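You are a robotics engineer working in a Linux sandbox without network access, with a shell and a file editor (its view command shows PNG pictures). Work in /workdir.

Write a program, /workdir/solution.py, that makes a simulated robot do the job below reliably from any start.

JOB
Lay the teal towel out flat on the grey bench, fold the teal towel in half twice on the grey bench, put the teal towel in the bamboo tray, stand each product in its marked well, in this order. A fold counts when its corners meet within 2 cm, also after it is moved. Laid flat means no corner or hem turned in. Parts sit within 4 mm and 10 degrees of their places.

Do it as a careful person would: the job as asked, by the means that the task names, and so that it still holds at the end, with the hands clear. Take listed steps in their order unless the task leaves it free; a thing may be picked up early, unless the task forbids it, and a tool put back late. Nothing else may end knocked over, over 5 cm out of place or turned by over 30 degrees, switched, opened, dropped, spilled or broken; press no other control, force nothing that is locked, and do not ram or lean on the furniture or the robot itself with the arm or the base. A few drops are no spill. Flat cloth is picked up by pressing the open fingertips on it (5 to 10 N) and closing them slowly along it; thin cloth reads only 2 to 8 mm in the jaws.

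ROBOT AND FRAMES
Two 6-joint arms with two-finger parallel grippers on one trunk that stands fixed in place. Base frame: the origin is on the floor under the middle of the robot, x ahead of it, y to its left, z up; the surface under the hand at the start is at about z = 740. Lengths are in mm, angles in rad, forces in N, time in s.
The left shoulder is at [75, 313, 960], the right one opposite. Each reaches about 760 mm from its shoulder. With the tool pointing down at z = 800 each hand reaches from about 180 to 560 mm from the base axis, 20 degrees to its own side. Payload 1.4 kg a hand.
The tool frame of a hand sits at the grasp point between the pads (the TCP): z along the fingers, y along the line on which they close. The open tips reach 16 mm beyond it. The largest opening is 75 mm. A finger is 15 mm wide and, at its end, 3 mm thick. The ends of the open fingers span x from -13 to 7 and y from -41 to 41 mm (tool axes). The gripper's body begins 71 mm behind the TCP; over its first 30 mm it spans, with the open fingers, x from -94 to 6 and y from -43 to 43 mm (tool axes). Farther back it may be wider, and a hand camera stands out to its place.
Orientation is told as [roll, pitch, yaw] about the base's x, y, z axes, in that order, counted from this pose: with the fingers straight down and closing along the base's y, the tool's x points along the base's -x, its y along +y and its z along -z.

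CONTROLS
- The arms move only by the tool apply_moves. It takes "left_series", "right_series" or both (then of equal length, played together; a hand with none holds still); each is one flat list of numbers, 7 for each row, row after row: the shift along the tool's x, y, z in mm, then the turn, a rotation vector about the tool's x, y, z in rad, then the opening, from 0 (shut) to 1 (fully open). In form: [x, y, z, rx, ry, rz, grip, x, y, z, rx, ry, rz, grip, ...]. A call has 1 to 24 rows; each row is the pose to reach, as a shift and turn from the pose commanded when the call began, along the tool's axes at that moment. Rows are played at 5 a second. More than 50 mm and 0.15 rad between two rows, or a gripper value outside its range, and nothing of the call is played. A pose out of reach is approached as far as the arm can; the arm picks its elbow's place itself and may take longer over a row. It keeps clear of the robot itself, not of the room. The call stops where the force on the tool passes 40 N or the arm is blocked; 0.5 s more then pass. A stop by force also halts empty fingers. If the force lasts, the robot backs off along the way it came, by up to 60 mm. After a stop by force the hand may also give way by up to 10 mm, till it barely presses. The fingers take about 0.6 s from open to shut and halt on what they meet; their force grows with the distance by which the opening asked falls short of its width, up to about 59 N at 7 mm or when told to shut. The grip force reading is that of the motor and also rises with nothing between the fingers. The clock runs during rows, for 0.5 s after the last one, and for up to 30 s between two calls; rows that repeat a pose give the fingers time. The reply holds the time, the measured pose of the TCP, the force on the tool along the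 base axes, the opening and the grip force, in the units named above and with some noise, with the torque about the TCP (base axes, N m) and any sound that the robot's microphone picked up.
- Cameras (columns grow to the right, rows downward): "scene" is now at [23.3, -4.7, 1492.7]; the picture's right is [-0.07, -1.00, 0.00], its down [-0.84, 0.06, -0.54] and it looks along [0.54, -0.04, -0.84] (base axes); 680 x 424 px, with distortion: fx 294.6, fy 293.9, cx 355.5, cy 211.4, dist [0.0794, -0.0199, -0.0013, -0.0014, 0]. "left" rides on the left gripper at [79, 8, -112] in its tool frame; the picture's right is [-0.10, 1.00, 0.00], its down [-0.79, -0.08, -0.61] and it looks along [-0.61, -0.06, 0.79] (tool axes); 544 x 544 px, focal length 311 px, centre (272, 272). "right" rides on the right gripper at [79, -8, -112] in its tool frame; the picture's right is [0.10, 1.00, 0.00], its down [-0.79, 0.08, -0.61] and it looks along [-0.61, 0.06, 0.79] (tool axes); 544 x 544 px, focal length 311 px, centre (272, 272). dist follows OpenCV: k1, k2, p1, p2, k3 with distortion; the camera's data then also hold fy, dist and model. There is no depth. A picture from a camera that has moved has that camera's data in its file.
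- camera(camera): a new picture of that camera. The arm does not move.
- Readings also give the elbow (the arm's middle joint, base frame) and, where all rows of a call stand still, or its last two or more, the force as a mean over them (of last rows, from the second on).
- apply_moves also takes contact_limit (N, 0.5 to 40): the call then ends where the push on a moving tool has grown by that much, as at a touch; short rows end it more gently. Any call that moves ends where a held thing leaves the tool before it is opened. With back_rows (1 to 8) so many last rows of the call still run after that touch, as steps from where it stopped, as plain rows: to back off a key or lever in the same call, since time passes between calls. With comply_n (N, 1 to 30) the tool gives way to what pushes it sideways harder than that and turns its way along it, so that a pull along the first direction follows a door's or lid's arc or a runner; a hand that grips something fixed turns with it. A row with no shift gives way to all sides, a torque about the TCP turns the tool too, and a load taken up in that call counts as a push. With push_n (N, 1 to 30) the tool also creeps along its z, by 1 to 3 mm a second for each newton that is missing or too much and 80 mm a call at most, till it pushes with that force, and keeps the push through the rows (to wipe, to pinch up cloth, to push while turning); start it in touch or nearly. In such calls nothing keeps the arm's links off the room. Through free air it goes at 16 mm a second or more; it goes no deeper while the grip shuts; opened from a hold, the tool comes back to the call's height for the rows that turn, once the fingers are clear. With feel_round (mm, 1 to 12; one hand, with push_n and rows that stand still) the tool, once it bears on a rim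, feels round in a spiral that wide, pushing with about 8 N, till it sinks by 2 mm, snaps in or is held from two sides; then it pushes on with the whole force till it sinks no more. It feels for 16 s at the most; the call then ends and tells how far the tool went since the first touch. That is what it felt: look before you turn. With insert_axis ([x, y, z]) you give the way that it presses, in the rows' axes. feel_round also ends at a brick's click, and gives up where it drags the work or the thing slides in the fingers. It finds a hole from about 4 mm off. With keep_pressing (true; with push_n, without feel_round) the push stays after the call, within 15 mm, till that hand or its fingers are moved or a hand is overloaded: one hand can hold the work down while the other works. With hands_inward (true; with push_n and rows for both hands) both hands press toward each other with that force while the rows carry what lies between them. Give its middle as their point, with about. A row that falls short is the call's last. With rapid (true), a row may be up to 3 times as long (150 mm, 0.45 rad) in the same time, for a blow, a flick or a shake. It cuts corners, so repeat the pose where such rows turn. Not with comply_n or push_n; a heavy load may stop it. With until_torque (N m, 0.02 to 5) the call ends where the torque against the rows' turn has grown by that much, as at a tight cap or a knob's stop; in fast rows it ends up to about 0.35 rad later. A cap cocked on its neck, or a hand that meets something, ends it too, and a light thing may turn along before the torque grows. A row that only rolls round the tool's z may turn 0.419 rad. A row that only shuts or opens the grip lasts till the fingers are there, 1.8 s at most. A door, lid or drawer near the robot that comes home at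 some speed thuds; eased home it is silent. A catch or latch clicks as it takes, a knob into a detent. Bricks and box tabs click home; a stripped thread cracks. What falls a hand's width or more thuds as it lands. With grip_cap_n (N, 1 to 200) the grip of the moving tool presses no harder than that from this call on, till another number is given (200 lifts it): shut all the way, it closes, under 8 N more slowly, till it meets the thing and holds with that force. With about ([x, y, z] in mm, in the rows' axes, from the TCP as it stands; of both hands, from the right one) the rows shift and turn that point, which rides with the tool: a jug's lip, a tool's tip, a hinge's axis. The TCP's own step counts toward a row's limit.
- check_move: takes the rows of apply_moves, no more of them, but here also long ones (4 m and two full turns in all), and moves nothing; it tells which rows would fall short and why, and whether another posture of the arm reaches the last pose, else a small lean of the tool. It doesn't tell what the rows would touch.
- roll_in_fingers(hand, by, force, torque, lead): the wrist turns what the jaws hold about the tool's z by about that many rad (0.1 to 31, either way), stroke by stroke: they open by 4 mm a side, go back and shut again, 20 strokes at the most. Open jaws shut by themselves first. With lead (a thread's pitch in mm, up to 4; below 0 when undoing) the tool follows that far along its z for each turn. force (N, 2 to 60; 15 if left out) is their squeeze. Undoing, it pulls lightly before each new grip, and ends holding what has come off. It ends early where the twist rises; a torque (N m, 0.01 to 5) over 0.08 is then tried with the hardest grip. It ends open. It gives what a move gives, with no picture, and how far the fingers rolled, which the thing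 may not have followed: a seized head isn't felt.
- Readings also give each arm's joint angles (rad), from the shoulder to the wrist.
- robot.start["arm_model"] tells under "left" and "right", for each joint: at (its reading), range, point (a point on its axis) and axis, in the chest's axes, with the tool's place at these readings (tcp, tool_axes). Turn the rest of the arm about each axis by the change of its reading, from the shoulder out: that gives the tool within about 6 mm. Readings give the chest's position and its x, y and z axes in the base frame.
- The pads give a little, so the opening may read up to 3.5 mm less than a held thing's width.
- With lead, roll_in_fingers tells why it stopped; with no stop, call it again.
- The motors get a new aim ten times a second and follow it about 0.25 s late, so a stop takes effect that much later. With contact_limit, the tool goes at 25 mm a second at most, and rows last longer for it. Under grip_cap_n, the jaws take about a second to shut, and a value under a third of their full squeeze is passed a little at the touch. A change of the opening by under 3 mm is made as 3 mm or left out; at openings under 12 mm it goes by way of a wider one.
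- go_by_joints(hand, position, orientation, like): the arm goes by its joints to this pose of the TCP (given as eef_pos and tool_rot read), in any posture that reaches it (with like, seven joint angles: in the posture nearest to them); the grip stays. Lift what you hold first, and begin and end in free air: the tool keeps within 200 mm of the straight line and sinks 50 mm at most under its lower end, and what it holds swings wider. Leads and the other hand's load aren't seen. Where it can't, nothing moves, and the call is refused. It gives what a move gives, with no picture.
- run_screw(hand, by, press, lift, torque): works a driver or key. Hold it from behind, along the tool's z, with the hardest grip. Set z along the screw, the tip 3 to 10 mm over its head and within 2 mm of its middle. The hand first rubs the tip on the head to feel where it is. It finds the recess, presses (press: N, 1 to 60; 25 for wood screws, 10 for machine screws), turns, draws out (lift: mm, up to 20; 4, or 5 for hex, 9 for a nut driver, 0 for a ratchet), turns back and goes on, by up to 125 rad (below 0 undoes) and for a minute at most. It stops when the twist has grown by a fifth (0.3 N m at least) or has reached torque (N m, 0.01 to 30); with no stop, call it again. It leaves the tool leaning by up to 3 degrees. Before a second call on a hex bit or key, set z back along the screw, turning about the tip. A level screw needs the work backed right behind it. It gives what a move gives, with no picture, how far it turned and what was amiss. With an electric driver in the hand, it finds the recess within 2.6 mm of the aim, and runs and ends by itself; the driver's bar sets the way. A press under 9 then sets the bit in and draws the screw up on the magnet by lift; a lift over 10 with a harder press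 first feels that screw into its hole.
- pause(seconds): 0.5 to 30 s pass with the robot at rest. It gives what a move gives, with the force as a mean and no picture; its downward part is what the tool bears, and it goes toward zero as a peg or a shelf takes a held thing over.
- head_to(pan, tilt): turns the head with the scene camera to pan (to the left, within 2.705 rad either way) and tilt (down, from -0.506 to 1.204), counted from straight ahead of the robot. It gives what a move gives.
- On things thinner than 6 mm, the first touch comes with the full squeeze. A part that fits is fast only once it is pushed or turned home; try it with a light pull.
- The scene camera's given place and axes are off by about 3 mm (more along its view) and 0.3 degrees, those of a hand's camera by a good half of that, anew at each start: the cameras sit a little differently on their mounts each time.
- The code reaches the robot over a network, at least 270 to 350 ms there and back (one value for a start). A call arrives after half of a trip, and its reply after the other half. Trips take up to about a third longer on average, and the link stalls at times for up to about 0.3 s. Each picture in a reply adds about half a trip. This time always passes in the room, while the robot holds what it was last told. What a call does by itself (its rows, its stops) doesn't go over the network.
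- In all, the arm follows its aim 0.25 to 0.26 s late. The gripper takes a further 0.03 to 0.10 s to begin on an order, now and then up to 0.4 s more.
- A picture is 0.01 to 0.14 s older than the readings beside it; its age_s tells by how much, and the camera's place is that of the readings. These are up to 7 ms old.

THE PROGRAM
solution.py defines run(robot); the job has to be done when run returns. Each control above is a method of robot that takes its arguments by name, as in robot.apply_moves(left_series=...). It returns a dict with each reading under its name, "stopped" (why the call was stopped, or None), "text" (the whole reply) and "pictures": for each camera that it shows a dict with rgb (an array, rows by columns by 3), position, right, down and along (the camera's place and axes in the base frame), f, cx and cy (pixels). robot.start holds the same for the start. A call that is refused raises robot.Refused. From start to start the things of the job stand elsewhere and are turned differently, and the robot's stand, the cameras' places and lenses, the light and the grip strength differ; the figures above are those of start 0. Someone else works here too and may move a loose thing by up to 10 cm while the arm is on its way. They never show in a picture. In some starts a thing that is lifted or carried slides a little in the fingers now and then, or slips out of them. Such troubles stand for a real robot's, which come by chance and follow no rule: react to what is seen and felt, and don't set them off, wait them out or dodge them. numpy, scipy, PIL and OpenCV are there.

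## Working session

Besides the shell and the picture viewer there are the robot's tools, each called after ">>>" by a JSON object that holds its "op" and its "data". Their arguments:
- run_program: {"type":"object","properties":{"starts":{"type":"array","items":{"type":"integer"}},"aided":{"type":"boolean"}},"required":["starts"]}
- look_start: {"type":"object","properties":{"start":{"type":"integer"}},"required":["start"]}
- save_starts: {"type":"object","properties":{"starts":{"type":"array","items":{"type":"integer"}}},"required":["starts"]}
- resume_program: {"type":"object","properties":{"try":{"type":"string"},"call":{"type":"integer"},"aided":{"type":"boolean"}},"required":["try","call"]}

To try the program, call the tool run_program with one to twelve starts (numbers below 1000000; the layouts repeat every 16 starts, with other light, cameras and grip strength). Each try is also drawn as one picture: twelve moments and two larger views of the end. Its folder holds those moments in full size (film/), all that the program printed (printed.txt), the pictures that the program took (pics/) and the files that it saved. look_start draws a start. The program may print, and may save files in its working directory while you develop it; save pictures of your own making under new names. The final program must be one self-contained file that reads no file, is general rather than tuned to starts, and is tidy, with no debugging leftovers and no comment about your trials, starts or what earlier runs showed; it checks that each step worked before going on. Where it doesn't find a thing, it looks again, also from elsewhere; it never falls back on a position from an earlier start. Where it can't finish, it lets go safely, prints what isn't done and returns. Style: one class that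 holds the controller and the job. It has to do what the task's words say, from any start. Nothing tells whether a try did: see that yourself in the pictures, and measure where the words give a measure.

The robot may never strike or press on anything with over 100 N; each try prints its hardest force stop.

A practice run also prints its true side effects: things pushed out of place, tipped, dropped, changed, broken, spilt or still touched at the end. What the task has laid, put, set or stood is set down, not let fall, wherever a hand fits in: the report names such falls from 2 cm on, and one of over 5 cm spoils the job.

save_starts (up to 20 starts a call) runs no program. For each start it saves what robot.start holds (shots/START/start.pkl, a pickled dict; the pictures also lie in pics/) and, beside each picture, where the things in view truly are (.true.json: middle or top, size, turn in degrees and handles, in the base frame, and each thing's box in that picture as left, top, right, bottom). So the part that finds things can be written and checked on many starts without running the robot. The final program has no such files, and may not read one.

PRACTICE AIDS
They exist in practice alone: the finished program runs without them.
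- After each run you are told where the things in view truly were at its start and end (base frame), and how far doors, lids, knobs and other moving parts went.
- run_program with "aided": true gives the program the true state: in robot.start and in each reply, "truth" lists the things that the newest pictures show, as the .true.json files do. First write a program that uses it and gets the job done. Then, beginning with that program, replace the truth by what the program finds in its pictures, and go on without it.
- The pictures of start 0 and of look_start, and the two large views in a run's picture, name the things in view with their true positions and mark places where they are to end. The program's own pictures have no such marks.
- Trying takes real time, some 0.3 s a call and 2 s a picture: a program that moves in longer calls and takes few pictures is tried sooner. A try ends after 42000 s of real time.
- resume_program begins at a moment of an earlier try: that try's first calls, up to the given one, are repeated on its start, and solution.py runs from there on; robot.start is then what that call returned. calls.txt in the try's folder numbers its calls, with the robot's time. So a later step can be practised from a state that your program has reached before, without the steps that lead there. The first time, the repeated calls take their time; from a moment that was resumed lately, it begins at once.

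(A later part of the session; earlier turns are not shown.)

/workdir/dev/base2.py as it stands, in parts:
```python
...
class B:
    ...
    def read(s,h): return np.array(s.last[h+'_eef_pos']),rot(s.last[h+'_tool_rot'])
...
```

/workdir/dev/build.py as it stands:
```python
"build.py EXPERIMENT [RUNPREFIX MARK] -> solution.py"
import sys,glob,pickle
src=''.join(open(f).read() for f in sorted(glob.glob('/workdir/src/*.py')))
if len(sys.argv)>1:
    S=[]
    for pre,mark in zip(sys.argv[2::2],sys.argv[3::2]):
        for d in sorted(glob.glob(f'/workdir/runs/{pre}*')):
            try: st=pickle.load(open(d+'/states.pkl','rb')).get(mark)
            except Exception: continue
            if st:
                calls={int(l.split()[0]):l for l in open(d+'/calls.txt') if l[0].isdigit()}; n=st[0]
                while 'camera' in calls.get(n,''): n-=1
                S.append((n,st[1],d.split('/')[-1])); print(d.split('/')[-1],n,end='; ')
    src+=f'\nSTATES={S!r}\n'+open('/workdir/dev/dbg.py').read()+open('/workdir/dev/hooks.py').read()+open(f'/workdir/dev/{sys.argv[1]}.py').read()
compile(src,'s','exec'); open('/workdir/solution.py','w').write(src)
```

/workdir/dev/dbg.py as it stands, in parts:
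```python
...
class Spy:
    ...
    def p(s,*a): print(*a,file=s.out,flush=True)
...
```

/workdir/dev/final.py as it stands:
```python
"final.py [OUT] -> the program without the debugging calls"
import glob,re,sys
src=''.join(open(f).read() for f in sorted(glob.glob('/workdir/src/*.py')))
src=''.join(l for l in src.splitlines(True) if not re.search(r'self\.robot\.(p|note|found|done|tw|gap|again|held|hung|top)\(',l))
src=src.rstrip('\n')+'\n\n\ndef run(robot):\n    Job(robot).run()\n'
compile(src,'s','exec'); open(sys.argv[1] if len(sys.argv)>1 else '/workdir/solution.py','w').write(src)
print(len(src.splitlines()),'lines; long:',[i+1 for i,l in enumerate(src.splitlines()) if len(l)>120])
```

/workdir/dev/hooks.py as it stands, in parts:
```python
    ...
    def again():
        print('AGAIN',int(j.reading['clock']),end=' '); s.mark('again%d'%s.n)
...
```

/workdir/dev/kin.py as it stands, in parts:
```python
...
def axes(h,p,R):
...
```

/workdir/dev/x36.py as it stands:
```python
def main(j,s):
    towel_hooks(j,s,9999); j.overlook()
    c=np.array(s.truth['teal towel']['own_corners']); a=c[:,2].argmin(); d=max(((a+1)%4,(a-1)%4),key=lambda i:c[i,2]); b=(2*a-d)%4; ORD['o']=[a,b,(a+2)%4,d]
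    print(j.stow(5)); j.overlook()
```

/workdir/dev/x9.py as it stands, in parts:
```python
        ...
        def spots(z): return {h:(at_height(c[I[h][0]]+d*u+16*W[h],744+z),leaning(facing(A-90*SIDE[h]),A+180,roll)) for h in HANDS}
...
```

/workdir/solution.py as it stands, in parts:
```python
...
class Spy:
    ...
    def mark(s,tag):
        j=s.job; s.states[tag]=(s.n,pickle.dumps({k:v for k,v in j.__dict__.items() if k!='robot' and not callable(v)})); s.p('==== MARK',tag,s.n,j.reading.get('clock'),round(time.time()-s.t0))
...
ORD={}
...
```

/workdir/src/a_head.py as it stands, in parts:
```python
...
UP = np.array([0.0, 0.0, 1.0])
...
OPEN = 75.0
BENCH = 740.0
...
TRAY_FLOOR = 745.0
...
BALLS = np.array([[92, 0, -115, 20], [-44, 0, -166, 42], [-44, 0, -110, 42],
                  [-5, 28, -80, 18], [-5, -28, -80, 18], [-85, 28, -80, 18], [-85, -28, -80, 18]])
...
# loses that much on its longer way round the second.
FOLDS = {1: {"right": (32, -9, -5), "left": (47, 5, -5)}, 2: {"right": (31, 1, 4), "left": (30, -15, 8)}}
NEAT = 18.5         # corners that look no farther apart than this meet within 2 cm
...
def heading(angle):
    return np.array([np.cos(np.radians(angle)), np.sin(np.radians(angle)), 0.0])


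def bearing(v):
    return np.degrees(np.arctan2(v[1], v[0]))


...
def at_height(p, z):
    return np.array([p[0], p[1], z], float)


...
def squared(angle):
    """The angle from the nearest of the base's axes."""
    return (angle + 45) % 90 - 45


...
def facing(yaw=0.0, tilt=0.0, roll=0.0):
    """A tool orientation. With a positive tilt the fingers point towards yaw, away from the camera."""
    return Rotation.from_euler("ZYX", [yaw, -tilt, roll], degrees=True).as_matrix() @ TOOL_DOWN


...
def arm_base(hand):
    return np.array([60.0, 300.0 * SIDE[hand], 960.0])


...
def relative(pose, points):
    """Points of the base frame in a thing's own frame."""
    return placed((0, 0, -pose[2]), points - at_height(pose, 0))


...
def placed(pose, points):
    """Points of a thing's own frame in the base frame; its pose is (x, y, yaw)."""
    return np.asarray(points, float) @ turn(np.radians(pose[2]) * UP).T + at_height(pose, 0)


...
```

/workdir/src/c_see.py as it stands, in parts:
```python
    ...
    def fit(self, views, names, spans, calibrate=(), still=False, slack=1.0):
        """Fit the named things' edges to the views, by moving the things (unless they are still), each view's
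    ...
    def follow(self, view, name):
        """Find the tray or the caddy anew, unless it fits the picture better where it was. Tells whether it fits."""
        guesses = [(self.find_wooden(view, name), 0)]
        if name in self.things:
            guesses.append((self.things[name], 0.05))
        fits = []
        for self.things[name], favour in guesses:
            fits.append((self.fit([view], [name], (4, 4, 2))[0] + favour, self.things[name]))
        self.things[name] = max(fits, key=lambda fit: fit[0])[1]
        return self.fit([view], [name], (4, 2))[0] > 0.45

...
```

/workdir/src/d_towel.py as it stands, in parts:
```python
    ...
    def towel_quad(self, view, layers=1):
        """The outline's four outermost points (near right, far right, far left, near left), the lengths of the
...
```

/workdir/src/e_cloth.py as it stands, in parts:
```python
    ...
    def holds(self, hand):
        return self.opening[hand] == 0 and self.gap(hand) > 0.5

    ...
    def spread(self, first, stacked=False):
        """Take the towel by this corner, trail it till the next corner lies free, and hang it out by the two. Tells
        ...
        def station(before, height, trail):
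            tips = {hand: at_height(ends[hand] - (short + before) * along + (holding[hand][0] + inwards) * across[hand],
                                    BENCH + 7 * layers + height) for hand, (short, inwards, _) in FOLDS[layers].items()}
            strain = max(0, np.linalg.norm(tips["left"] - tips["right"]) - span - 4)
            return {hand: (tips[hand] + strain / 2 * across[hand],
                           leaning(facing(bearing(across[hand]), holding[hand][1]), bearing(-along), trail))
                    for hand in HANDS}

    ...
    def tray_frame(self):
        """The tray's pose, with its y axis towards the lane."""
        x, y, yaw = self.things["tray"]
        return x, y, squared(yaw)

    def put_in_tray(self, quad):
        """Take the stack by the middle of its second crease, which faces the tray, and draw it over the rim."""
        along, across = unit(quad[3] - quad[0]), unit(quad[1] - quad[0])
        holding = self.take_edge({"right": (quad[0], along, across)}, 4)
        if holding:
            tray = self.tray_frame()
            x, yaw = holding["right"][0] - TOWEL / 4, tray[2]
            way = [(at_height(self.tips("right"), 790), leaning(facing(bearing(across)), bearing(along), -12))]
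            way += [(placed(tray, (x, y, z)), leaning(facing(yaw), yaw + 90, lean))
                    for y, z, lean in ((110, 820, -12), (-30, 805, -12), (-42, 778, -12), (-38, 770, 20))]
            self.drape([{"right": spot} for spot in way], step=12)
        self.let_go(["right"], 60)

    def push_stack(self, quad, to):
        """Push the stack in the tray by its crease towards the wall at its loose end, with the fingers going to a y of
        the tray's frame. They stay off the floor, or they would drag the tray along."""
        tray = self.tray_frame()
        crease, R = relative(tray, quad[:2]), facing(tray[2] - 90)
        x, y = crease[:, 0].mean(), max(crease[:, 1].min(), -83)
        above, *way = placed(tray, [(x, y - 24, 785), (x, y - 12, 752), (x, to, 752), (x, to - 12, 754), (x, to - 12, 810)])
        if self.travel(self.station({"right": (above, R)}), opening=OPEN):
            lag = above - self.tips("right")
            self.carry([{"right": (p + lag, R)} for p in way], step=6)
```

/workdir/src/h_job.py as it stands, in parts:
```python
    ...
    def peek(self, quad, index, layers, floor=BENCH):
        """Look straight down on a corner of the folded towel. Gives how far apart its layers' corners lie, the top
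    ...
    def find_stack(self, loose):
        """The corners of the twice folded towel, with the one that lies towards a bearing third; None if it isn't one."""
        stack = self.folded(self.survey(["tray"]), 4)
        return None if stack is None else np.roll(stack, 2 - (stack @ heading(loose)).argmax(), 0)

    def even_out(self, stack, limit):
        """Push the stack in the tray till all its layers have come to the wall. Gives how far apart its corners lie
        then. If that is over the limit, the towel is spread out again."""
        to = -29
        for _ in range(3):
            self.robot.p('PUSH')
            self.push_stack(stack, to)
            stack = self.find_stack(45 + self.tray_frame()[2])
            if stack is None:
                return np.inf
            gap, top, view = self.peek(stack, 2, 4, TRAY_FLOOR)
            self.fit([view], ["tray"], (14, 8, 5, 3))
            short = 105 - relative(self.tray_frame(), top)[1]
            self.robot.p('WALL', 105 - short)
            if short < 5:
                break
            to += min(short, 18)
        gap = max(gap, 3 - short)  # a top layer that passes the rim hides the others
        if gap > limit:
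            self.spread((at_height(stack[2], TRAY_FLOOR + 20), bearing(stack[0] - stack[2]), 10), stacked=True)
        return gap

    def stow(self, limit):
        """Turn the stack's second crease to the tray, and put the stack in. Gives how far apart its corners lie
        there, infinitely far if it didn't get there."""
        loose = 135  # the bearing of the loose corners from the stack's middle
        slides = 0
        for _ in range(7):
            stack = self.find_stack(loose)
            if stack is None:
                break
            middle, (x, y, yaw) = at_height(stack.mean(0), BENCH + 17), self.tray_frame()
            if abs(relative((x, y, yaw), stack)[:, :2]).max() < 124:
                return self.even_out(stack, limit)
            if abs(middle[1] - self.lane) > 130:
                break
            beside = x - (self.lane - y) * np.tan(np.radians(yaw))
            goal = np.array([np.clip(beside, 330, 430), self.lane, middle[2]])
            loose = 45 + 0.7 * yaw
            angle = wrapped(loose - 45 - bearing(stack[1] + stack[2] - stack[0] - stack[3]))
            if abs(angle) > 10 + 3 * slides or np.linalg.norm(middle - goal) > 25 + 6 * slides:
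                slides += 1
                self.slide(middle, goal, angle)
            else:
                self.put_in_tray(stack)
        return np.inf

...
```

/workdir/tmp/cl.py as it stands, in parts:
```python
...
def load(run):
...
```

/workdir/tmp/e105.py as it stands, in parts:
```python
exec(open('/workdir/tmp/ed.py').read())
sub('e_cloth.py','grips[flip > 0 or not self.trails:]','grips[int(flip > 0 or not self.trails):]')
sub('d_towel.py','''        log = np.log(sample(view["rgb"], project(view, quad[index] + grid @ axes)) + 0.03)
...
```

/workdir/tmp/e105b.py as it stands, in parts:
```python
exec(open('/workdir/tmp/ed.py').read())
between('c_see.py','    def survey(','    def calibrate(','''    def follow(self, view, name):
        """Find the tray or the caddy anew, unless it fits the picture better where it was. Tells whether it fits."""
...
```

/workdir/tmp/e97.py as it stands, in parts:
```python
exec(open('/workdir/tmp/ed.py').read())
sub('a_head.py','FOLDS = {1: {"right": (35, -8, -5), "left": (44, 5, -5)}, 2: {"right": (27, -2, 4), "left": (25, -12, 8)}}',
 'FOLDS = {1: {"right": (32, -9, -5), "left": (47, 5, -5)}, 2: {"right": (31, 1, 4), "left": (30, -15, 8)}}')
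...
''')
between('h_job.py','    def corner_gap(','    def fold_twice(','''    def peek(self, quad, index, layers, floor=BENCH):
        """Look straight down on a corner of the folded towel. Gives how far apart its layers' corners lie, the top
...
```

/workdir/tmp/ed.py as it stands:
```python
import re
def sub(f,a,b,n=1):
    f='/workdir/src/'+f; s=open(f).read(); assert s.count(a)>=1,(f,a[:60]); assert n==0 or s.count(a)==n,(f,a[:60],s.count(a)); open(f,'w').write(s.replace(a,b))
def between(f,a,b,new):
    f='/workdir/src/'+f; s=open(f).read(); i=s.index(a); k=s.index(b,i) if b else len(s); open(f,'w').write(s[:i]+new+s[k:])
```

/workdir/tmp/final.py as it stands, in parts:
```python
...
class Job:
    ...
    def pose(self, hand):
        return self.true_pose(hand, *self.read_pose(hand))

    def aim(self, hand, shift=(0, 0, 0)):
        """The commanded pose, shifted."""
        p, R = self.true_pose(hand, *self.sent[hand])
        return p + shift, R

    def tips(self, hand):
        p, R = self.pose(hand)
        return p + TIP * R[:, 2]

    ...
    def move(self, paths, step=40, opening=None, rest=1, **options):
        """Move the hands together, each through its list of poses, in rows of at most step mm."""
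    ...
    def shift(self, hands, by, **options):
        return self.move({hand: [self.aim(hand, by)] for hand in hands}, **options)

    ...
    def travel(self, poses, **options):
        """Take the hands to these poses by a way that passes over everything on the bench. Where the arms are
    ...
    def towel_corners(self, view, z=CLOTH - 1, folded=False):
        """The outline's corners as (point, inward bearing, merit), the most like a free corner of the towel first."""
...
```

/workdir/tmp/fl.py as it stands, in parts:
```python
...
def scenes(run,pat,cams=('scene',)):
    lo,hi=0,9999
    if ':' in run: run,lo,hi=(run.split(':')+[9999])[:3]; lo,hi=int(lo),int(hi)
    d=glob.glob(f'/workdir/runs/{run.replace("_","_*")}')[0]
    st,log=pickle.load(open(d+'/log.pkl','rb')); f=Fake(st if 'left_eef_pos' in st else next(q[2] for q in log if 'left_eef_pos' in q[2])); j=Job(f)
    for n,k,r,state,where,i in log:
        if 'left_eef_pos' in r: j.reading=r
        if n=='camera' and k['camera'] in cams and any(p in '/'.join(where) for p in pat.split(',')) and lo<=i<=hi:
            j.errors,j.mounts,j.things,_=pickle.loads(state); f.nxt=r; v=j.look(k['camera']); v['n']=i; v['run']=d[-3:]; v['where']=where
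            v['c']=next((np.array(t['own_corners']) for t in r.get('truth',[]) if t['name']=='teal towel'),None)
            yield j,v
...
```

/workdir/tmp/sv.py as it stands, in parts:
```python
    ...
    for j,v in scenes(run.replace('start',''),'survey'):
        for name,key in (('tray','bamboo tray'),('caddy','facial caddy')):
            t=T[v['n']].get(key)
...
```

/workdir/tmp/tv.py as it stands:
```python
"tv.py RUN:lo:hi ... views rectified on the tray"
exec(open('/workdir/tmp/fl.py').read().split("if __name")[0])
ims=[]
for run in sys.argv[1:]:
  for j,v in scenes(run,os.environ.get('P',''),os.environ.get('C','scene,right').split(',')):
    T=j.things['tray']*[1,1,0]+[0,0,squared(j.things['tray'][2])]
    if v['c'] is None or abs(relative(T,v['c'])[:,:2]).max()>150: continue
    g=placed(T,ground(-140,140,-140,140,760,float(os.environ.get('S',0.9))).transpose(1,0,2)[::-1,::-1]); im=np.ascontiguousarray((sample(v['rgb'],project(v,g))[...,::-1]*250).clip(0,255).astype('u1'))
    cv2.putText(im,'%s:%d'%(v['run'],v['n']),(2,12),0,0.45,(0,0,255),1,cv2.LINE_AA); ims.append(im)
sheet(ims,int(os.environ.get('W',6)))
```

```bash
cd /workdir; cat > tmp/tr.py <<'E'
exec(open('/workdir/tmp/fl.py').read().split("if __name")[0])
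for d in sorted(glob.glob('/workdir/runs/'+sys.argv[1]+'*')):
    run=d.split('/')[-1]; print(run,end=' ')
    st,log=pickle.load(open(d+'/log.pkl','rb')); T={i:{t['name']:t for t in r.get('truth',[])} for n,k,r,_,_,i in log}; del log; t0=None
    for j,v in scenes(run.replace('start',''),'survey'):
        t=T[v['n']].get('bamboo tray'); P=np.array([*t['centre'][:2],squared(t['yaw'])])
        if t0 is None: t0=P
        if abs(relative(P,v['c'])[:,:2]).max()>150: continue
        j.follow(v,'tray'); q=relative(j.tray_frame(),j.towel_quad(v,4)[0]); q=q[np.argsort(q[:,1])]
        print('|',v['n'],'tray',relative(t0,np.r_[P[:2],0])[:2].round(),'crease',q[:2,1].round(),'A',relative(P,v['c'])[:,1].round(),end=' ')
    print()
E
python3 tmp/tr.py 104;  python3 tmp/tr.py 096; C=scene S=1.2 python3 tmp/tv.py 104_240:0 104_241:0 104_242:0 104_239:0 104_243:0
```

```text
104_start234 
104_start235 | 121 tray [0. 0.] crease [-87. -86.] A [72. 71. 75. 57.] | 126 tray [0. 0.] crease [-56. -36.] A [112. 111. 112. 104.] 
104_start236 | 227 tray [0. 0.] crease [-78. -76.] A [78. 73. 60. 81.] | 232 tray [0. 0.] crease [-38. -35.] A [111. 108.  95. 111.] | 240 tray [0. 0.] crease [-30. -29.] A [111. 111. 101. 111.] | 244 tray [0. 0.] crease [-30. -28.] A [111. 111. 101. 111.] | 368 tray [0. 0.] crease [-30. -29.] A [111. 111. 101. 111.] 
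104_start237 
104_start238 | 142 tray [0. 0.] crease [-88. -81.] A [75. 81. 87. 72.] | 147 tray [0. 0.] crease [-56. -51.] A [102. 108. 112.  98.] | 155 tray [0. 0.] crease [-46. -46.] A [105. 111. 112. 102.] | 163 tray [0. 1.] crease [-46. -42.] A [105. 111. 112. 100.] | 167 tray [0. 1.] crease [-46. -42.] A [105. 111. 112. 100.] | 287 tray [0. 1.] crease [-46. -42.] A [105. 111. 112. 100.] 
104_start239 | 140 tray [0. 0.] crease [-82. -81.] A [72. 79. 86. 69.] | 145 tray [-0.  6.] crease [-61. -55.] A [ 93. 100. 107.  90.] | 152 tray [0. 7.] crease [-43. -32.] A [105. 111. 112. 105.] | 156 tray [0. 7.] crease [-43. -33.] A [105. 111. 112. 105.] | 290 tray [0. 7.] crease [-43. -32.] A [105. 111. 112. 105.] 
104_start240 | 148 tray [0. 0.] crease [-83. -64.] A [81. 85. 97. 79.] | 153 tray [ 1. 12.] crease [-71. -55.] A [ 91.  96. 108.  87.] | 161 tray [ 0. 17.] crease [-64. -48.] A [ 99. 103. 110.  91.] | 169 tray [ 1. 49.] crease [-39. -33.] A [108. 111. 112. 105.] | 173 tray [ 1. 49.] crease [-40. -33.] A [108. 111. 112. 105.] | 292 tray [ 1. 49.] crease [-39. -33.] A [108. 111. 112. 105.] 
104_start241 | 228 tray [0. 0.] crease [-104.  -97.] A [65. 70. 50. 61.] | 233 tray [ 0. 41.] crease [-83. -83.] A [74. 80. 60. 71.] | 240 tray [ 0. 41.] crease [-18. -16.] A [103. 110. 117. 111.] | 241 tray [ 0. 41.] crease [-18. -16.] A [103. 110. 117. 111.] 
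104_start242 | 207 tray [0. 0.] crease [-88. -88.] A [74. 67. 57. 77.] | 212 tray [ 0. 48.] crease [-82. -78.] A [78. 70. 62. 81.] 
104_start243 | 154 tray [0. 0.] crease [-77. -66.] A [82. 87. 92. 76.] | 159 tray [0. 0.] crease [-53. -45.] A [103. 108. 111.  95.] | 167 tray [0. 0.] crease [-45. -35.] A [109. 112. 112. 103.] | 171 tray [0. 0.] crease [-44. -35.] A [109. 112. 112. 103.] | 300 tray [0. 0.] crease [-44. -35.] A [109. 112. 112. 103.] 
104_start247 | 119 tray [0. 0.] crease [-91. -73.] A [79. 81. 86. 71.] | 124 tray [0. 0.] crease [-59. -43.] A [108. 110. 112. 100.] | 131 tray [0. 0.] crease [-48. -34.] A [110. 112. 112. 108.] 
096_start222 | 119 tray [0. 0.] crease [-96. -86.] A [75. 79. 83. 64.] | 124 tray [0. 0.] crease [-78. -59.] A [ 95.  99. 103.  84.] 
096_start223 | 154 tray [0. 0.] crease [-85. -75.] A [71. 82. 89. 77.] | 159 tray [-0.  6.] crease [-74. -64.] A [ 84.  95. 103.  89.] 
096_start224 | 133 tray [0. 0.] crease [-90. -65.] A [77. 80. 92. 80.] | 138 tray [0. 4.] crease [-71. -46.] A [ 94.  97. 109.  96.] 
096_start225 | 141 tray [0. 0.] crease [-90. -85.] A [66. 70. 87. 72.] | 146 tray [0. 0.] crease [-54. -51.] A [ 98. 102. 111. 103.] 
096_start226 
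096_start227 | 246 tray [0. 0.] crease [-87. -80.] A [69. 68. 64. 84.] | 251 tray [0. 0.] crease [-57. -43.] A [101.  99.  97. 113.] 
096_start228 | 120 tray [0. 0.] crease [-85. -79.] A [63. 70. 85. 73.] | 125 tray [0. 0.] crease [-52. -48.] A [ 92.  98. 112. 104.] 
096_start229 | 155 tray [0. 0.] crease [-83. -77.] A [58. 71. 87. 76.] | 160 tray [0. 0.] crease [-38. -36.] A [ 99. 106. 112. 116.] 
096_start230 | 171 tray [0. 0.] crease [-87. -64.] A [86. 91. 92. 78.] | 176 tray [0. 0.] crease [-60. -26.] A [110. 113. 113. 111.] 
096_start231 
096_start232 | 139 tray [0. 0.] crease [-92. -78.] A [79. 82. 94. 74.] | 144 tray [0. 0.] crease [-53. -48.] A [104. 107. 111. 102.] 
096_start233 | 294 tray [0. 0.] crease [-89. -77.] A [61. 82. 75. 67.] | 299 tray [0. 0.] crease [-57. -42.] A [100. 112. 111. 104.] Traceback (most recent call last):
  File "/workdir/tmp/tv.py", line 6, in <module>
    T=j.things['tray']*[1,1,0]+[0,0,squared(j.things['tray'][2])]
      ~~~~~~~~^^^^^^^^
KeyError: 'tray'
```

View /workdir/tmp/a.png

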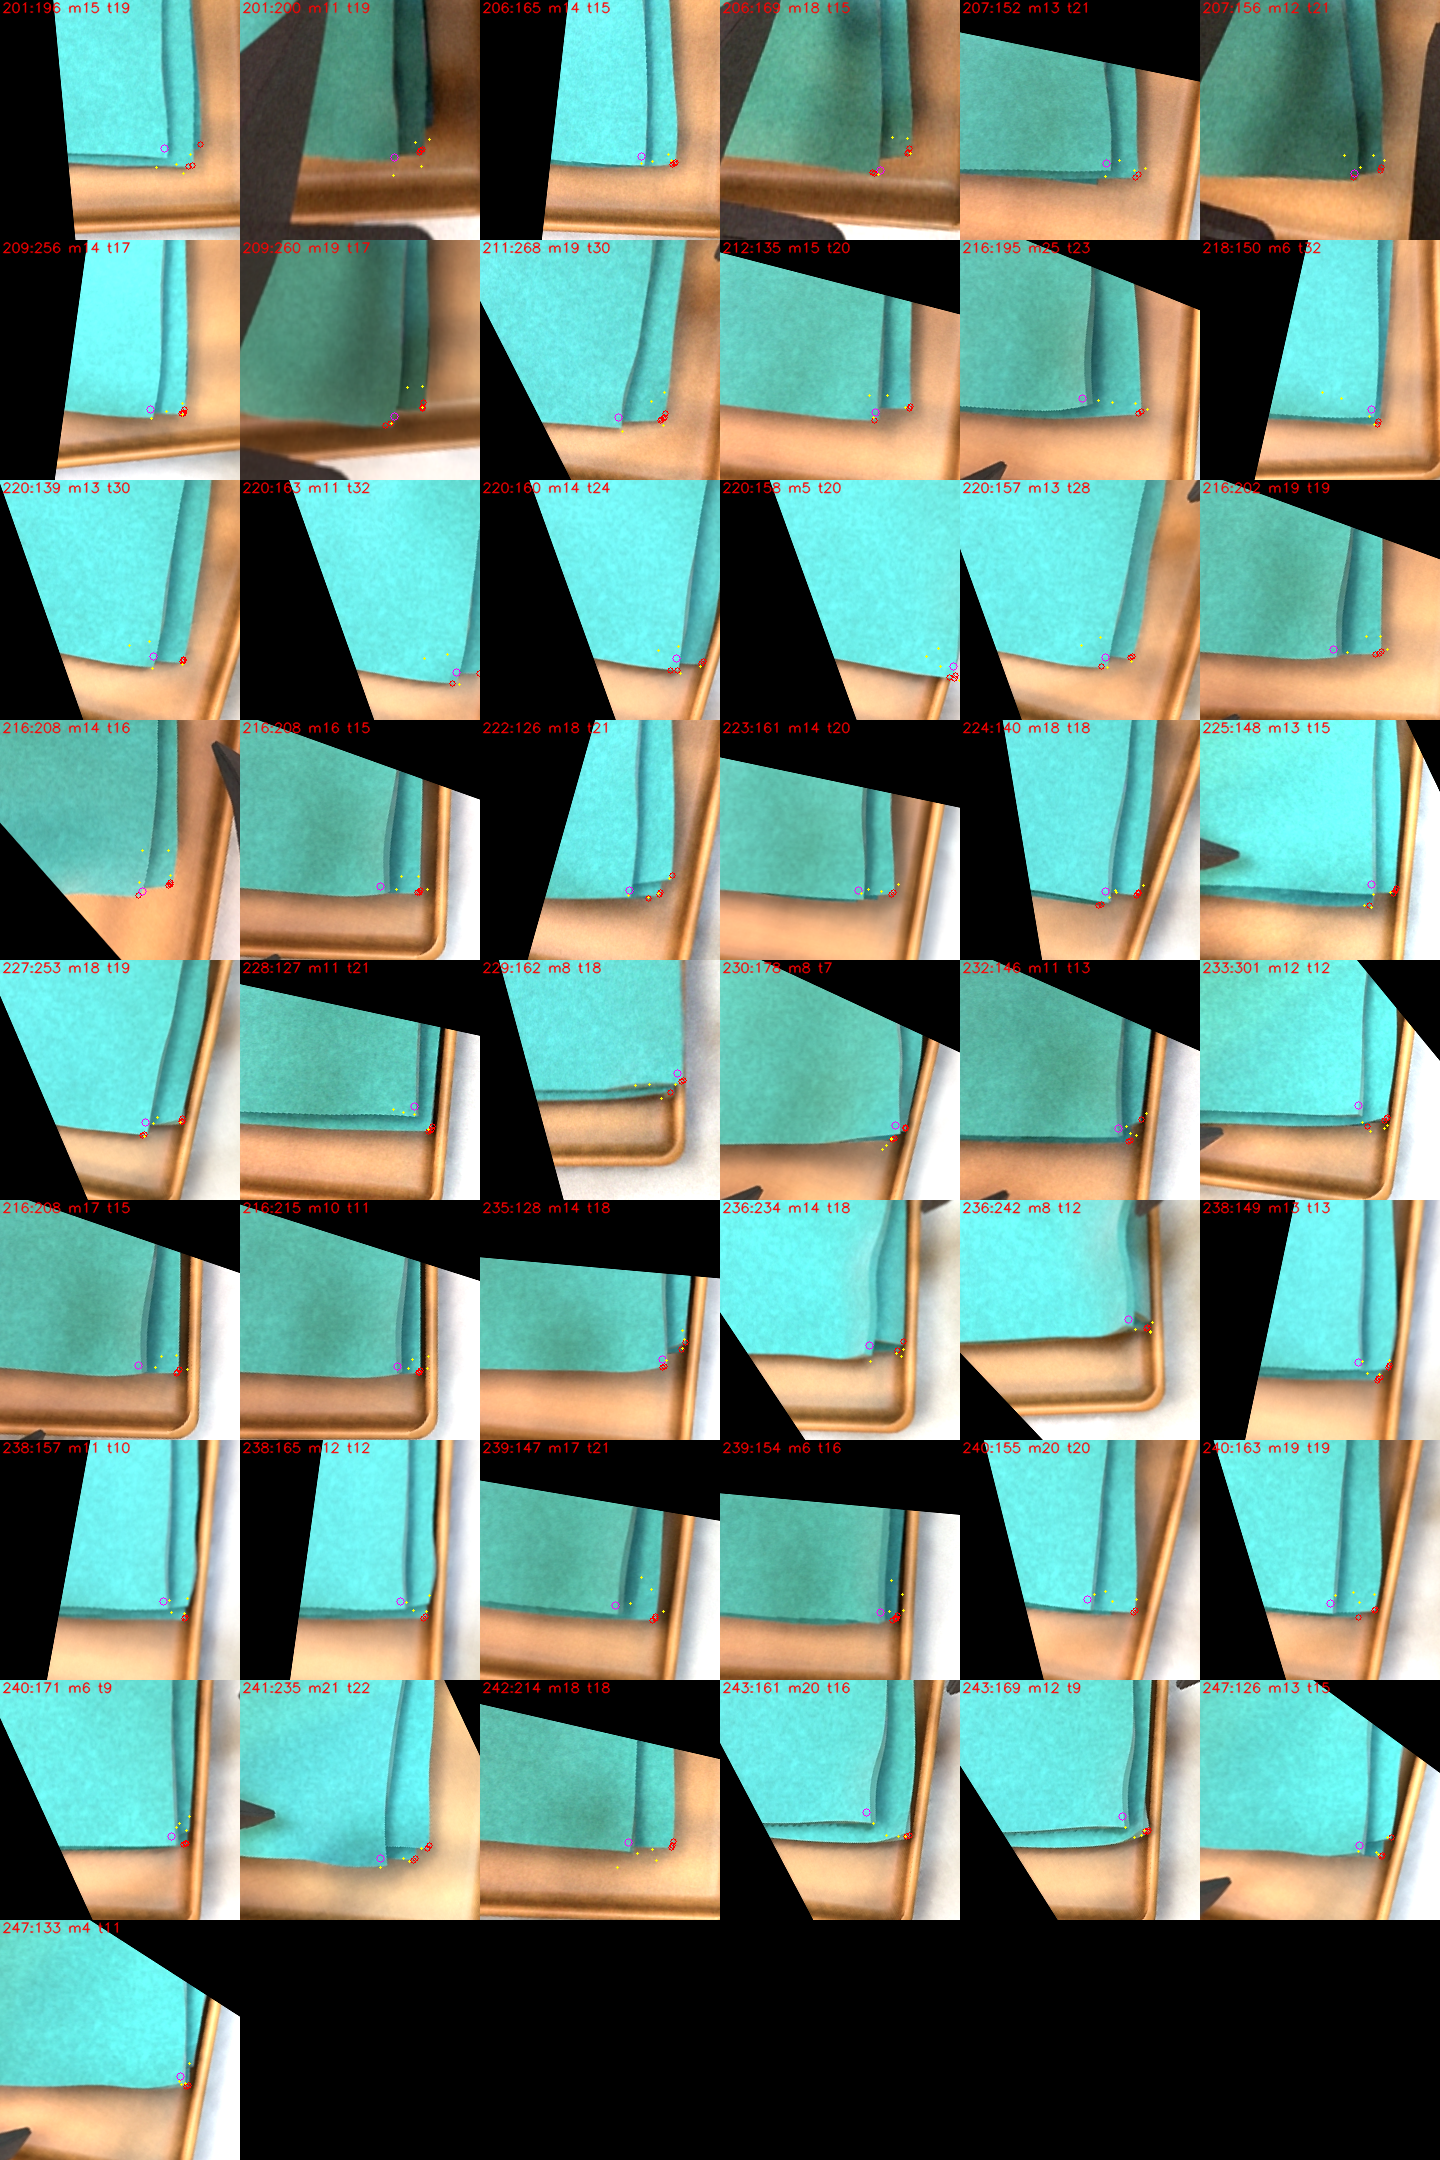

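```bash
cd /workdir; cat > tmp/e105c.py <<'E'
exec(open('/workdir/tmp/ed.py').read())
sub('c_see.py','return self.fit([view], [name], (4, 2))[0] > 0.45','return self.fit([view], [name], (4, 2))[0] > 0.45 - 0.025 * len(self.stood)  # the products hide edges')
sub('a_head.py','"left": (47, 5, -5)','"left": (45, 5, -5)')
sub('e_cloth.py','((110, 820, -12), (-30, 805, -12), (-42, 778, -12), (-38, 770, 20))','((110, 820, -12), (-27, 805, -12), (-36, 778, -12), (-31, 770, 20))')
between('e_cloth.py','    def push_stack(',None,'''    def sweep_tray(self, quad, to):
        """Dip the open fingers into the tray behind the stack's crease, and move them to a y of the tray's frame.
        They are kept off its floor, or they would drag it along."""
        tray = self.tray_frame()
        crease, R = relative(tray, quad[:2]), facing(tray[2] - 90)
        x, y = crease[:, 0].mean(), max(crease[:, 1].min() - 12, -95)
        if not self.travel(self.station({"right": (placed(tray, (x, y - 12, 785)), R)}), opening=OPEN):
            return
        for stop in np.linspace(y, to, 5):
            way = placed(tray, (x, stop, TRAY_FLOOR + 8)) - self.tips("right")
            self.shift(["right"], way if stop == y else at_height(way, max(way[2], 0)), step=6)
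        back = np.sign(y - to) * 12 * heading(tray[2] + 90)
        self.move({"right": [self.aim("right", back + lift * UP) for lift in (2, 60)]}, step=8)
''')
between('h_job.py','    def even_out(','    def stow(','''    def push_stack(self, stack, to, home):
        """Push the stack along the tray. If the tray goes along, draw it back home by its rim. Gives the stack."""
        self.sweep_tray(stack, to)
        stack = self.find_stack(45 + home[2])
        aside, dragged, _ = relative(home, at_height(self.tray_frame(), 0))
        if stack is None or not (abs(aside) < 15 < dragged < 90):
            return stack
        self.robot.p('BACK', dragged)
        self.sweep_tray(stack, -98 - dragged)
        return self.find_stack(45 + home[2])

    def even_out(self, stack, limit):
        """Push the stack in the tray till all its layers have come to the wall. Gives how far apart its corners lie
        then. If that is over the limit, the towel is spread out again."""
        home, to = self.tray_frame(), -29
        for _ in range(3):
            stack = self.push_stack(stack, to, home)
            if stack is None:
                return np.inf
            gap, top, view = self.peek(stack, 2, 4, TRAY_FLOOR)
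            self.fit([view], ["tray"], (14, 8, 5, 3))
            short = 105 - relative(self.tray_frame(), top)[1]
            self.robot.p('WALL', 105 - short)
            if short < 5:
                break
            to += min(short, 18) * (short < 30)  # a stack that hardly moved gets the same push again
        gap = max(gap, 3 - short)  # a top layer that passes the rim hides the others
        if gap > limit:
            self.spread((at_height(stack[2], TRAY_FLOOR + 20), bearing(stack[0] - stack[2]), 10), stacked=True)
        return gap

''')
E
python3 tmp/e105c.py; ls runs/104_start240; head -c 1500 runs/104_start240/*.json 2>/dev/null | head -40; python3 dev/final.py tmp/final_out.py
```

```text
calls.txt
film
film.png
log.pkl
log.tmp
out.txt
pics
printed.txt
solution.py
states.pkl
1983 lines; long: [185, 595, 1084, 1415, 1889]
```

```bash
cd /workdir; for n in 185 595 1084 1415 1889; do sed -n ${n}p tmp/final_out.py; done; cat src/d_wares.py
```

```text
    return np.r_[np.c_[BALLS[:, :3] @ R.T + p, BALLS[:, 3]], [[*(pivots[4] + 72 * axes[4]), 40], [*pivots[3], 45]], forearm]
        best = (strong * np.minimum(peak, 0.6 if contrast is None else 0.3) * (1 - 0.5 * (offsets / span) ** 2)).argmax(1)
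        soft = {hand: np.clip(np.linalg.norm((p - arm_base(hand))[:2]) / 330, 0.75, 1) for hand, (p, _) in spots.items()}
                    corner = next((p for p, _, _ in self.towel_corners(view) if np.linalg.norm(p - corner) < 25), corner)
        """The corners of the twice folded towel, with the one that lies towards a bearing third; None if it isn't one."""

    # -------------------------------------------------------------- seeing the products
    # A product's pose is six numbers: its middle, and its axis from foot to cap.

    def likeness(self, view, name, blur):
        """A map of the view's edges (by their doubled angle) and of how much it has the colour of a product's cap."""
        if "edges" not in view:
            smooth = cv2.GaussianBlur(np.log(view["rgb"] + 0.1).astype("f4"), (0, 0), 0.8)
            smooth += smooth - smooth.mean(2, keepdims=True)  # steps in colour count double
            gx, gy = (cv2.Sobel(smooth, -1, i, 1 - i) / 8 for i in (1, 0))
            tensor = np.dstack([(gx * gx - gy * gy).sum(2), (2 * gx * gy).sum(2)])
            tensor /= (np.linalg.norm(tensor, axis=2, keepdims=True) + 0.02 ** 2) ** 0.8
            view["edges"] = tensor * cv2.erode(view["clear"], None)[..., None]
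        off = np.linalg.norm(chroma(view["rgb"]) - chroma(SHAPES[name][3]), axis=2)
        colour = view["clear"] * (view["rgb"].max(2) > 0.3) / (1 + (off / 0.2) ** 4)
        return cv2.GaussianBlur(np.dstack([view["edges"], colour]).astype("f4"), (0, 0), blur)

    def product_scores(self, view, likeness, name, poses):
        """How well a view bears out each of these poses of a product: both its sides, its ends and its cap's colour."""
        points, directions, faces, inside = product_model(name)
        middles, axes = poses[:, :3], unit(poses[:, 3:])
        towards = unit(view["eye"] - middles)
        across = unit(np.cross(towards, axes))
        frames = np.stack([across, np.cross(axes, across), axes], 1)
        pixels, ahead, within = (project(view, middles[:, None] + own @ frames)
                                 for own in (points, points + 0.5 * directions, inside))
        dx, dy = np.moveaxis(ahead - pixels, -1, 0)
        length = np.hypot(dx, dy) + 1e-6
        edges = sample(likeness, pixels)
        strength = (edges[..., 0] * (dy * dy - dx * dx) - edges[..., 1] * 2 * dx * dy) / length ** 2
        weights = length * (faces * (towards * axes).sum(1, keepdims=True) >= 0)
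        whole, *parts = ((strength * weights)[:, i].sum(1) / weights[:, i].sum(1) for i in np.s_[:, :7, 7:14, 14:])
        return (0.5 * whole + 0.8 * np.min(parts, 0)) * (0.1 + sample(likeness, within)[..., 2].mean(1))

    def surface(self, points):
        """The height of the caddy or the bench under these points."""
        own = relative(self.things["caddy"], points)
        return np.where((abs(own[:, :2]) < (100, 65)).all(1), CADDY_TOP, BENCH)

    def product_prior(self, name, poses):
        """How much a fit counts at these poses of a product: it is mostly upright and never sunk in wood, and the
        caddy's many edges can pass for it."""
        rise = unit(poses[:, 3:])[:, 2]
        in_well = (rise > 0.995) & (np.linalg.norm(poses[:, :3] - self.seat(name)[:3], axis=1) < 6)
        by_caddy = (abs(relative(self.things["caddy"], poses[:, :3])[:, :2]) < (122, 87)).all(1)
        loose = (underside(name, poses) > self.surface(poses[:, :3]) - 8) * (1 + 0.3 * (rise > 0.85) - 0.35 * by_caddy)
        return np.where(in_well, 1.5 + (name in self.stood), loose)

    def fit_product(self, views, name, poses, spreads):
        """From these first guesses, the product's pose that fits the views best, and its score in each view. The
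        spreads are the sizes of the changes to try, round by round."""
        chance = np.random.default_rng(0)
        for spread in spreads:
            maps = [self.likeness(view, name, max(0.5, spread * (0.3 if view["camera"] == "scene" else 0.9)))
                    for view in views]
            for _ in range(3):
                scores = np.hstack([[self.product_scores(view, likeness, name, poses[i:i + 2000])
                                     for view, likeness in zip(views, maps)] for i in range(0, len(poses), 2000)])
                order = np.argsort(-scores.sum(0) * self.product_prior(name, poses))
                best, score = poses[order[0]], scores[:, order[0]]
                cells = np.round(poses[order[:3000], :3] / (2 * spread))
                poses = poses[order[np.sort(np.unique(cells, axis=0, return_index=True)[1])[:int(6 + 10 * spread)]]]
                changes = chance.normal(0, spread, (len(poses) * 60, 6)) * np.repeat([1, 0.04], 3)
                changes[::3, 3:] = 0
                poses = np.r_[poses, np.tile(poses, (60, 1)) + changes * chance.uniform(0.2, 1, (len(changes), 1))]
        return np.r_[best[:3], unit(best[3:])], score

    def find_product(self, views, name):
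        """Search the bench for a product that stands or lies; gives its pose and its score in each view."""
        radius, height = SHAPES[name][:2]
        spots = ground(240, 800, -200, 600, 0, 5).reshape(-1, 3)
        spots[:, 2] = self.surface(spots)
        guesses = np.array([np.c_[spots + middle * UP, np.tile(axis, (len(spots), 1))] for middle, axis in
                            [(6 + height / 2, UP)] + [(3 + radius, heading(angle)) for angle in range(0, 360, 20)]])
        caps = guesses[..., :3] + (height / 2 - 4) * guesses[..., 3:]
        cue = 0
        for view in views:
            cues = sample(self.likeness(view, name, 4), np.array([project(view, row) for row in caps]))
            cue += cues[..., 2] * np.linalg.norm(cues[..., :2], axis=-1) ** 0.5
        order = np.argsort(-cue)
        guesses = np.concatenate([own[order[i, :800 if i else 6000]] for i, own in enumerate(guesses)])
        known = [self.seat(name), self.products.get(name, guesses[0])]
        return self.fit_product(views, name, np.r_[known, guesses], (4, 2.5, 1.2))

    def refine_product(self, view, name, guess, freedom):
        """Fit a product's outline to a view; the rows of freedom are the likely changes of the guessed pose.
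        Gives the pose and how well its sides, its foot and its cap match."""
        amounts = np.zeros(len(freedom))
        for span in (6, 4, 3, 2, 2):
            pose = guess + amounts @ freedom
            points, normals, parts = product_outline(name, pose, view["eye"])
            spots = project(view, points)
            push = np.stack([project(view, points + 0.01 * d) - spots for d in np.eye(3)], 1) / 0.01
            across = unit((normals[..., None] * push).sum(1))
            pixels, strength, visible = self.trace(view, spots, across, span)
            colours = sample(view["rgb"], np.array([pixels - 3 * across, pixels + 3 * across]))
            inside, outside = np.linalg.norm(chroma(colours) - chroma(SHAPES[name][3]), axis=2)
            strength *= (parts != 1) | (inside < outside + 0.12)  # the foot has the cap's colour
            error, push = ((spots - pixels) * across).sum(1), (push * across[:, None]).sum(2)
            jacobian = np.c_[push, push * ((points - pose[:3]) @ pose[3:])[:, None]] @ freedom.T
            weight = (strength > 0) * (1 + (error / (0.5 * span)) ** 2) ** -2 / (0.6 * span) ** 2
            amounts -= np.linalg.solve(np.eye(len(freedom)) + jacobian.T @ (jacobian * weight[:, None]),
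                                       amounts + jacobian.T @ (weight * error))
        pose = guess + amounts @ freedom
        matches = np.bincount(parts, np.tanh(4 * strength) / (1 + error ** 2), 3)
        shares = (matches + 1) / (np.bincount(parts, visible, 3) + 3)
        return np.r_[pose[:3], unit(pose[3:])], (shares + 0.05).prod() ** (1 / 3) - 0.05

    def see_product(self, view, name, guess, freedom, reach, cost):
        """The best outline fit from first guesses within reach of this one: across it, along it and in depth.
        Each mm that a fit lies off the guess costs it so much of its score."""
        ray = unit(guess[:3] - view["eye"])
        across = unit(np.cross(guess[3:], ray))
        axes = np.c_[[across, np.cross(ray, across), ray], np.zeros((3, 3))]
        fits = [self.refine_product(view, name, guess + shift @ axes, freedom)
                for shift in product(*(range(-size, size + 1, 4) for size in reach))]
        return max(((pose, score - cost * np.linalg.norm(pose - guess)) for pose, score in fits), key=lambda f: f[1])

    def hide_products(self, view, before=None):
        """Leave out the parts of a view that the products cover: all of them, or those that stand before one."""
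        rim = np.array([heading(angle) for angle in range(0, 360, 30)])
        distances = {name: np.linalg.norm((pose[:3] - view["eye"])[:2]) for name, pose in self.products.items()}
        for name, pose in self.products.items():
            radius, height = SHAPES[name][:2]
            points = np.r_[(radius + 2) * rim - height / 2 * UP, (radius + 2) * rim + (height / 2 + 2) * UP]
            points = pose[:3] + points @ swing(UP, pose[3:]).T
            ahead = ((points - view["eye"]) @ view["axes"][:, 2]).min() > 10
            if ahead and distances[name] < distances.get(before, np.inf):
                cv2.fillConvexPoly(view["clear"], cv2.convexHull(project(view, points).astype("i4")), 0)

    def see_caddy(self, view):
        """Fit the caddy to a close view, in which the products hide a part of it. Tells whether it was found."""
        start, clear = self.things["caddy"], view["clear"].copy()
        self.hide_products(view)
        for shift in sorted(product(range(-12, 13, 6), repeat=2), key=np.linalg.norm):
            self.things["caddy"], view["slack"] = start + [*shift, 0], np.zeros(6)
            self.aim_camera(view)
            if self.fit([view], ["caddy"], (8, 8, 5, 3, 2), slack=3)[0] > 0.6:
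                break
            self.things["caddy"] = start
        view["clear"] = clear
        return self.things["caddy"] is not start
```

```bash
cd /workdir; cat > tmp/e105d.py <<'E'
exec(open('/workdir/tmp/ed.py').read())
sub('a_head.py','''    return np.r_[np.c_[BALLS[:, :3] @ R.T + p, BALLS[:, 3]], [[*(pivots[4] + 72 * axes[4]), 40], [*pivots[3], 45]], forearm]
''','''    motors = [[*(pivots[4] + 72 * axes[4]), 40], [*pivots[3], 45]]
    return np.r_[np.c_[BALLS[:, :3] @ R.T + p, BALLS[:, 3]], motors, forearm]
''')
sub('c_see.py','''        best = (strong * np.minimum(peak, 0.6 if contrast is None else 0.3) * (1 - 0.5 * (offsets / span) ** 2)).argmax(1)
''','''        enough = 0.6 if contrast is None else 0.3
        best = (strong * np.minimum(peak, enough) * (1 - 0.5 * (offsets / span) ** 2)).argmax(1)
''')
sub('e_cloth.py','''        soft = {hand: np.clip(np.linalg.norm((p - arm_base(hand))[:2]) / 330, 0.75, 1) for hand, (p, _) in spots.items()}
''','''        soft = {hand: np.clip(np.hypot(*(p - arm_base(hand))[:2]) / 330, 0.75, 1) for hand, (p, _) in spots.items()}
''')
sub('e_cloth.py','''                    corner = next((p for p, _, _ in self.towel_corners(view) if np.linalg.norm(p - corner) < 25), corner)
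''','''                    corner = next((p for p, *_ in self.towel_corners(view) if np.linalg.norm(p - corner) < 25), corner)
''')
sub('h_job.py','''        """The corners of the twice folded towel, with the one that lies towards a bearing third; None if it isn't one."""
''','''        """The corners of the twice folded towel, the one that lies towards a bearing third; None if it isn't one."""
''')
sub('h_job.py','''            to += min(short, 18) * (short < 30)  # a stack that hardly moved gets the same push again
''','''            if short < 30:  # a stack that hardly moved gets the same push again
                to = min(to + short, -10)
''')
E
python3 tmp/e105d.py; cat > dev/x40.py <<'E'
def main(j,s):
    p=s.p
    def tw(layers,q,L,a): p('TW',layers,q.round().tolist(),L.round(),round(a,3),[[0]]); s.mark('tw%d'%s.n)
    def gap(i,h,g,hid=0):
        k={11:'f1',17:'f2',22:'tray'}[round(h-BENCH)]; p('PEEK',k,'right',s.n,g); print(k,'%.0f'%g+(' h%.0f'%hid)*(k=='f2'),end='|')
    def again(): print('AGAIN',int(j.reading['clock']),end=' '); s.mark('again%d'%s.n)
    def held(c):
        h='left' if j.holds('left') or j.pose('left')[0][2]<880 else 'right'; print('%s%d/%.0f'%(h[0].upper(),c[2],j.gap(h)),end='')
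    def hung(c): print('.' if c is None else '+',end='')
    def top(h,o): print('%s%.0f'%(h[0],j.gap(h)),end=' ')
    def note(name,*a): p('NOTE',name,*a); ORD['n']=ORD.get('n',0)+(not a)
    def found(name,pose,scores): p('FOUND',name,pose,scores.round(2).tolist())
    def done(name,tilt,ok): print(name[:2],ORD.pop('n',0),*([] if ok else ['no']),end='|'); s.mark('done%d'%s.n)
    def guard(*a):
        p(*a)
        if a[0]=='DRAPE': print('D',end='')
        if a[0] in('WALL','BACK'): print(a[0][0]+'%.0f'%a[1],end=' ')
        if a[0]=='FLAT':
            print(' %d'%(100*a[1]),end=' ')
            if j.reading['clock']>1400: raise RuntimeError('long')
    s.__dict__.update(top=top,tw=tw,gap=gap,again=again,held=held,hung=hung,note=note,found=found,done=done,p=guard)
    j.run(); print(int(j.reading['clock']))
E
python3 dev/final.py tmp/final_out.py; python3 dev/build.py x36 086_start216 tw181; sed -i 's/loose = 135 /loose = 45 /; s/print(j.stow(5))/print(j.stow(50))/' solution.py
```

```text
1986 lines; long: []
086_start216 180; 
```

```bash
cd /workdir; python3 dev/build.py x36 104_start241 tw228; sed -i 's/loose = 135 /loose = 45 /; s/print(j.stow(5))/print(j.stow(50))/' solution.py
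```

```text
104_start241 227; 
```

>>> {"op": "resume_program", "data": {"try": "104_start241", "call": 227, "aided": true}}

```text
start 241: the program ran to its end; ended at 611 s after 37 calls; force stops 0; side effects: none; picture: runs/105_start241/film.png
truly, at the start (base frame, mm): teal towel middle [404.0, 1.0, 758.0], its own corners [[280.0, -23.0, 743.0], [403.0, -98.0, 743.0], [526.0, -28.0, 743.0], [370.0, 110.0, 743.0]], 35% lying open; grey bench top [600.0, -55.0, 740.0], turned -90.0 degrees; facial tray top [405.0, -368.0, 745.0], turned -71.0 degrees; facial caddy middle [634.0, 233.0, 750.0], turned 106.0 degrees; small cleanser bottle middle [462.0, 247.0, 792.0], turned -90.0 degrees; small toner bottle middle [463.0, 179.0, 788.0], turned -90.0 degrees; small serum bottle middle [461.0, 315.0, 781.0], turned -90.0 degrees; small mask jar middle [395.0, 178.0, 769.0], turned -90.0 degrees; small cream jar middle [393.0, 314.0, 768.0], turned -90.0 degrees; small eye gel vial middle [394.0, 246.0, 776.0], turned -90.0 degrees; goods board middle [428.0, 247.0, 744.0], turned -90.0 degrees; bamboo tray middle [405.0, -368.0, 751.0], turned -71.0 degrees
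truly, at the end (base frame, mm): teal towel middle [394.0, -329.0, 758.0], its own corners [[441.0, -243.0, 754.0], [433.0, -240.0, 755.0], [446.0, -247.0, 770.0], [438.0, -239.0, 748.0]], 26% lying open; grey bench top [600.0, -55.0, 740.0], turned -90.0 degrees; facial tray top [405.0, -368.0, 745.0], turned -71.0 degrees; facial caddy middle [634.0, 233.0, 750.0], turned 106.0 degrees; small cleanser bottle middle [462.0, 247.0, 792.0], turned -90.0 degrees; small toner bottle middle [463.0, 179.0, 788.0], turned -90.0 degrees; small serum bottle middle [461.0, 315.0, 781.0], turned -90.0 degrees; small mask jar middle [395.0, 178.0, 769.0], turned -90.0 degrees; small cream jar middle [393.0, 314.0, 768.0], turned -90.0 degrees; small eye gel vial middle [394.0, 246.0, 776.0], turned -90.0 degrees; bamboo tray middle [405.0, -368.0, 751.0], turned -71.0 degrees; goods board middle [428.0, 247.0, 744.0], turned -90.0 degrees
TRAY [[-5,1],[1,-5],[-8,3]] 12 m14 h-19|A111 D104/99 z783|TRAY [[-5,1],[1,-5],[-11,4]] 15 m17 h-14|A111 D100/96 z784|TRAY [[-5,1],[1,-5],[-11,4]] 15 m16 h-12|A111 D101/97 z784|15.59099740234727
```

```bash
cd /workdir; grep sweep_tray runs/105_start241/out.txt | head -8 | cut -c1-170; python3 dev/build.py x40; cp -r src src_bak_106; tail -5 solution.py
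```

```text
230 538.4 carry/travel/sweep_tray r tips [ 445.  -470.8  789.1] err [-1.8 -2.1  4.1] [-0.5  0.  -0.4] F [0.4, 0.5, 0.7] gap 74.4
231 540.8 shift/sweep_tray/push_stack r tips [ 444.7 -460.2  753.8] err [ 0.2 -5.   4.9] [-0.5 -0.2 -0.4] F [0.3, 0.0, 1.5] gap 74.4
232 542.6 shift/sweep_tray/push_stack r tips [ 440.9 -445.4  750.3] err [ 3.7 -8.5  1.4] [-1.1 -0.8 -0.5] F [2.3, -3.3, 1.2] gap 74.4
233 544.4 shift/sweep_tray/push_stack r tips [ 430.7 -424.1  750.7] err [ 2.8 -6.5 -0.9] [-0.9 -0.4 -0.4] F [1.4, -2.2, 0.2] gap 74.4
234 546.0 shift/sweep_tray/push_stack r tips [ 422.8 -409.3  751.8] err [-0.4 -5.2 -2. ] [-0.6  0.3 -0.5] F [0.4, -1.2, -1.4] gap 74.4
235 547.6 shift/sweep_tray/push_stack r tips [ 421.1 -395.7  752.4] err [ 0.1 -5.8 -2.6] [-0.6  0.3 -0.4] F [2.8, -2.0, 0.2] gap 74.4
236 550.6 sweep_tray/push_stack/even_out r tips [ 424.4 -401.1  811.6] err [-0.5  0.1 -3.4] [-0.4  0.6 -0.3] F [5.1, -2.6, -1.5] gap 74.4
241 562.9 carry/travel/sweep_tray r tips [ 429.1 -428.8  785.2] err [-1.  -2.3  0.2] [-0.4  0.1 -0.3] F [-0.3, 0.0, 0.9] gap 74.4
        if a[0]=='FLAT':
            print(' %d'%(100*a[1]),end=' ')
            if j.reading['clock']>1400: raise RuntimeError('long')
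    s.__dict__.update(top=top,tw=tw,gap=gap,again=again,held=held,hung=hung,note=note,found=found,done=done,p=guard)
    j.run(); print(int(j.reading['clock']))
```

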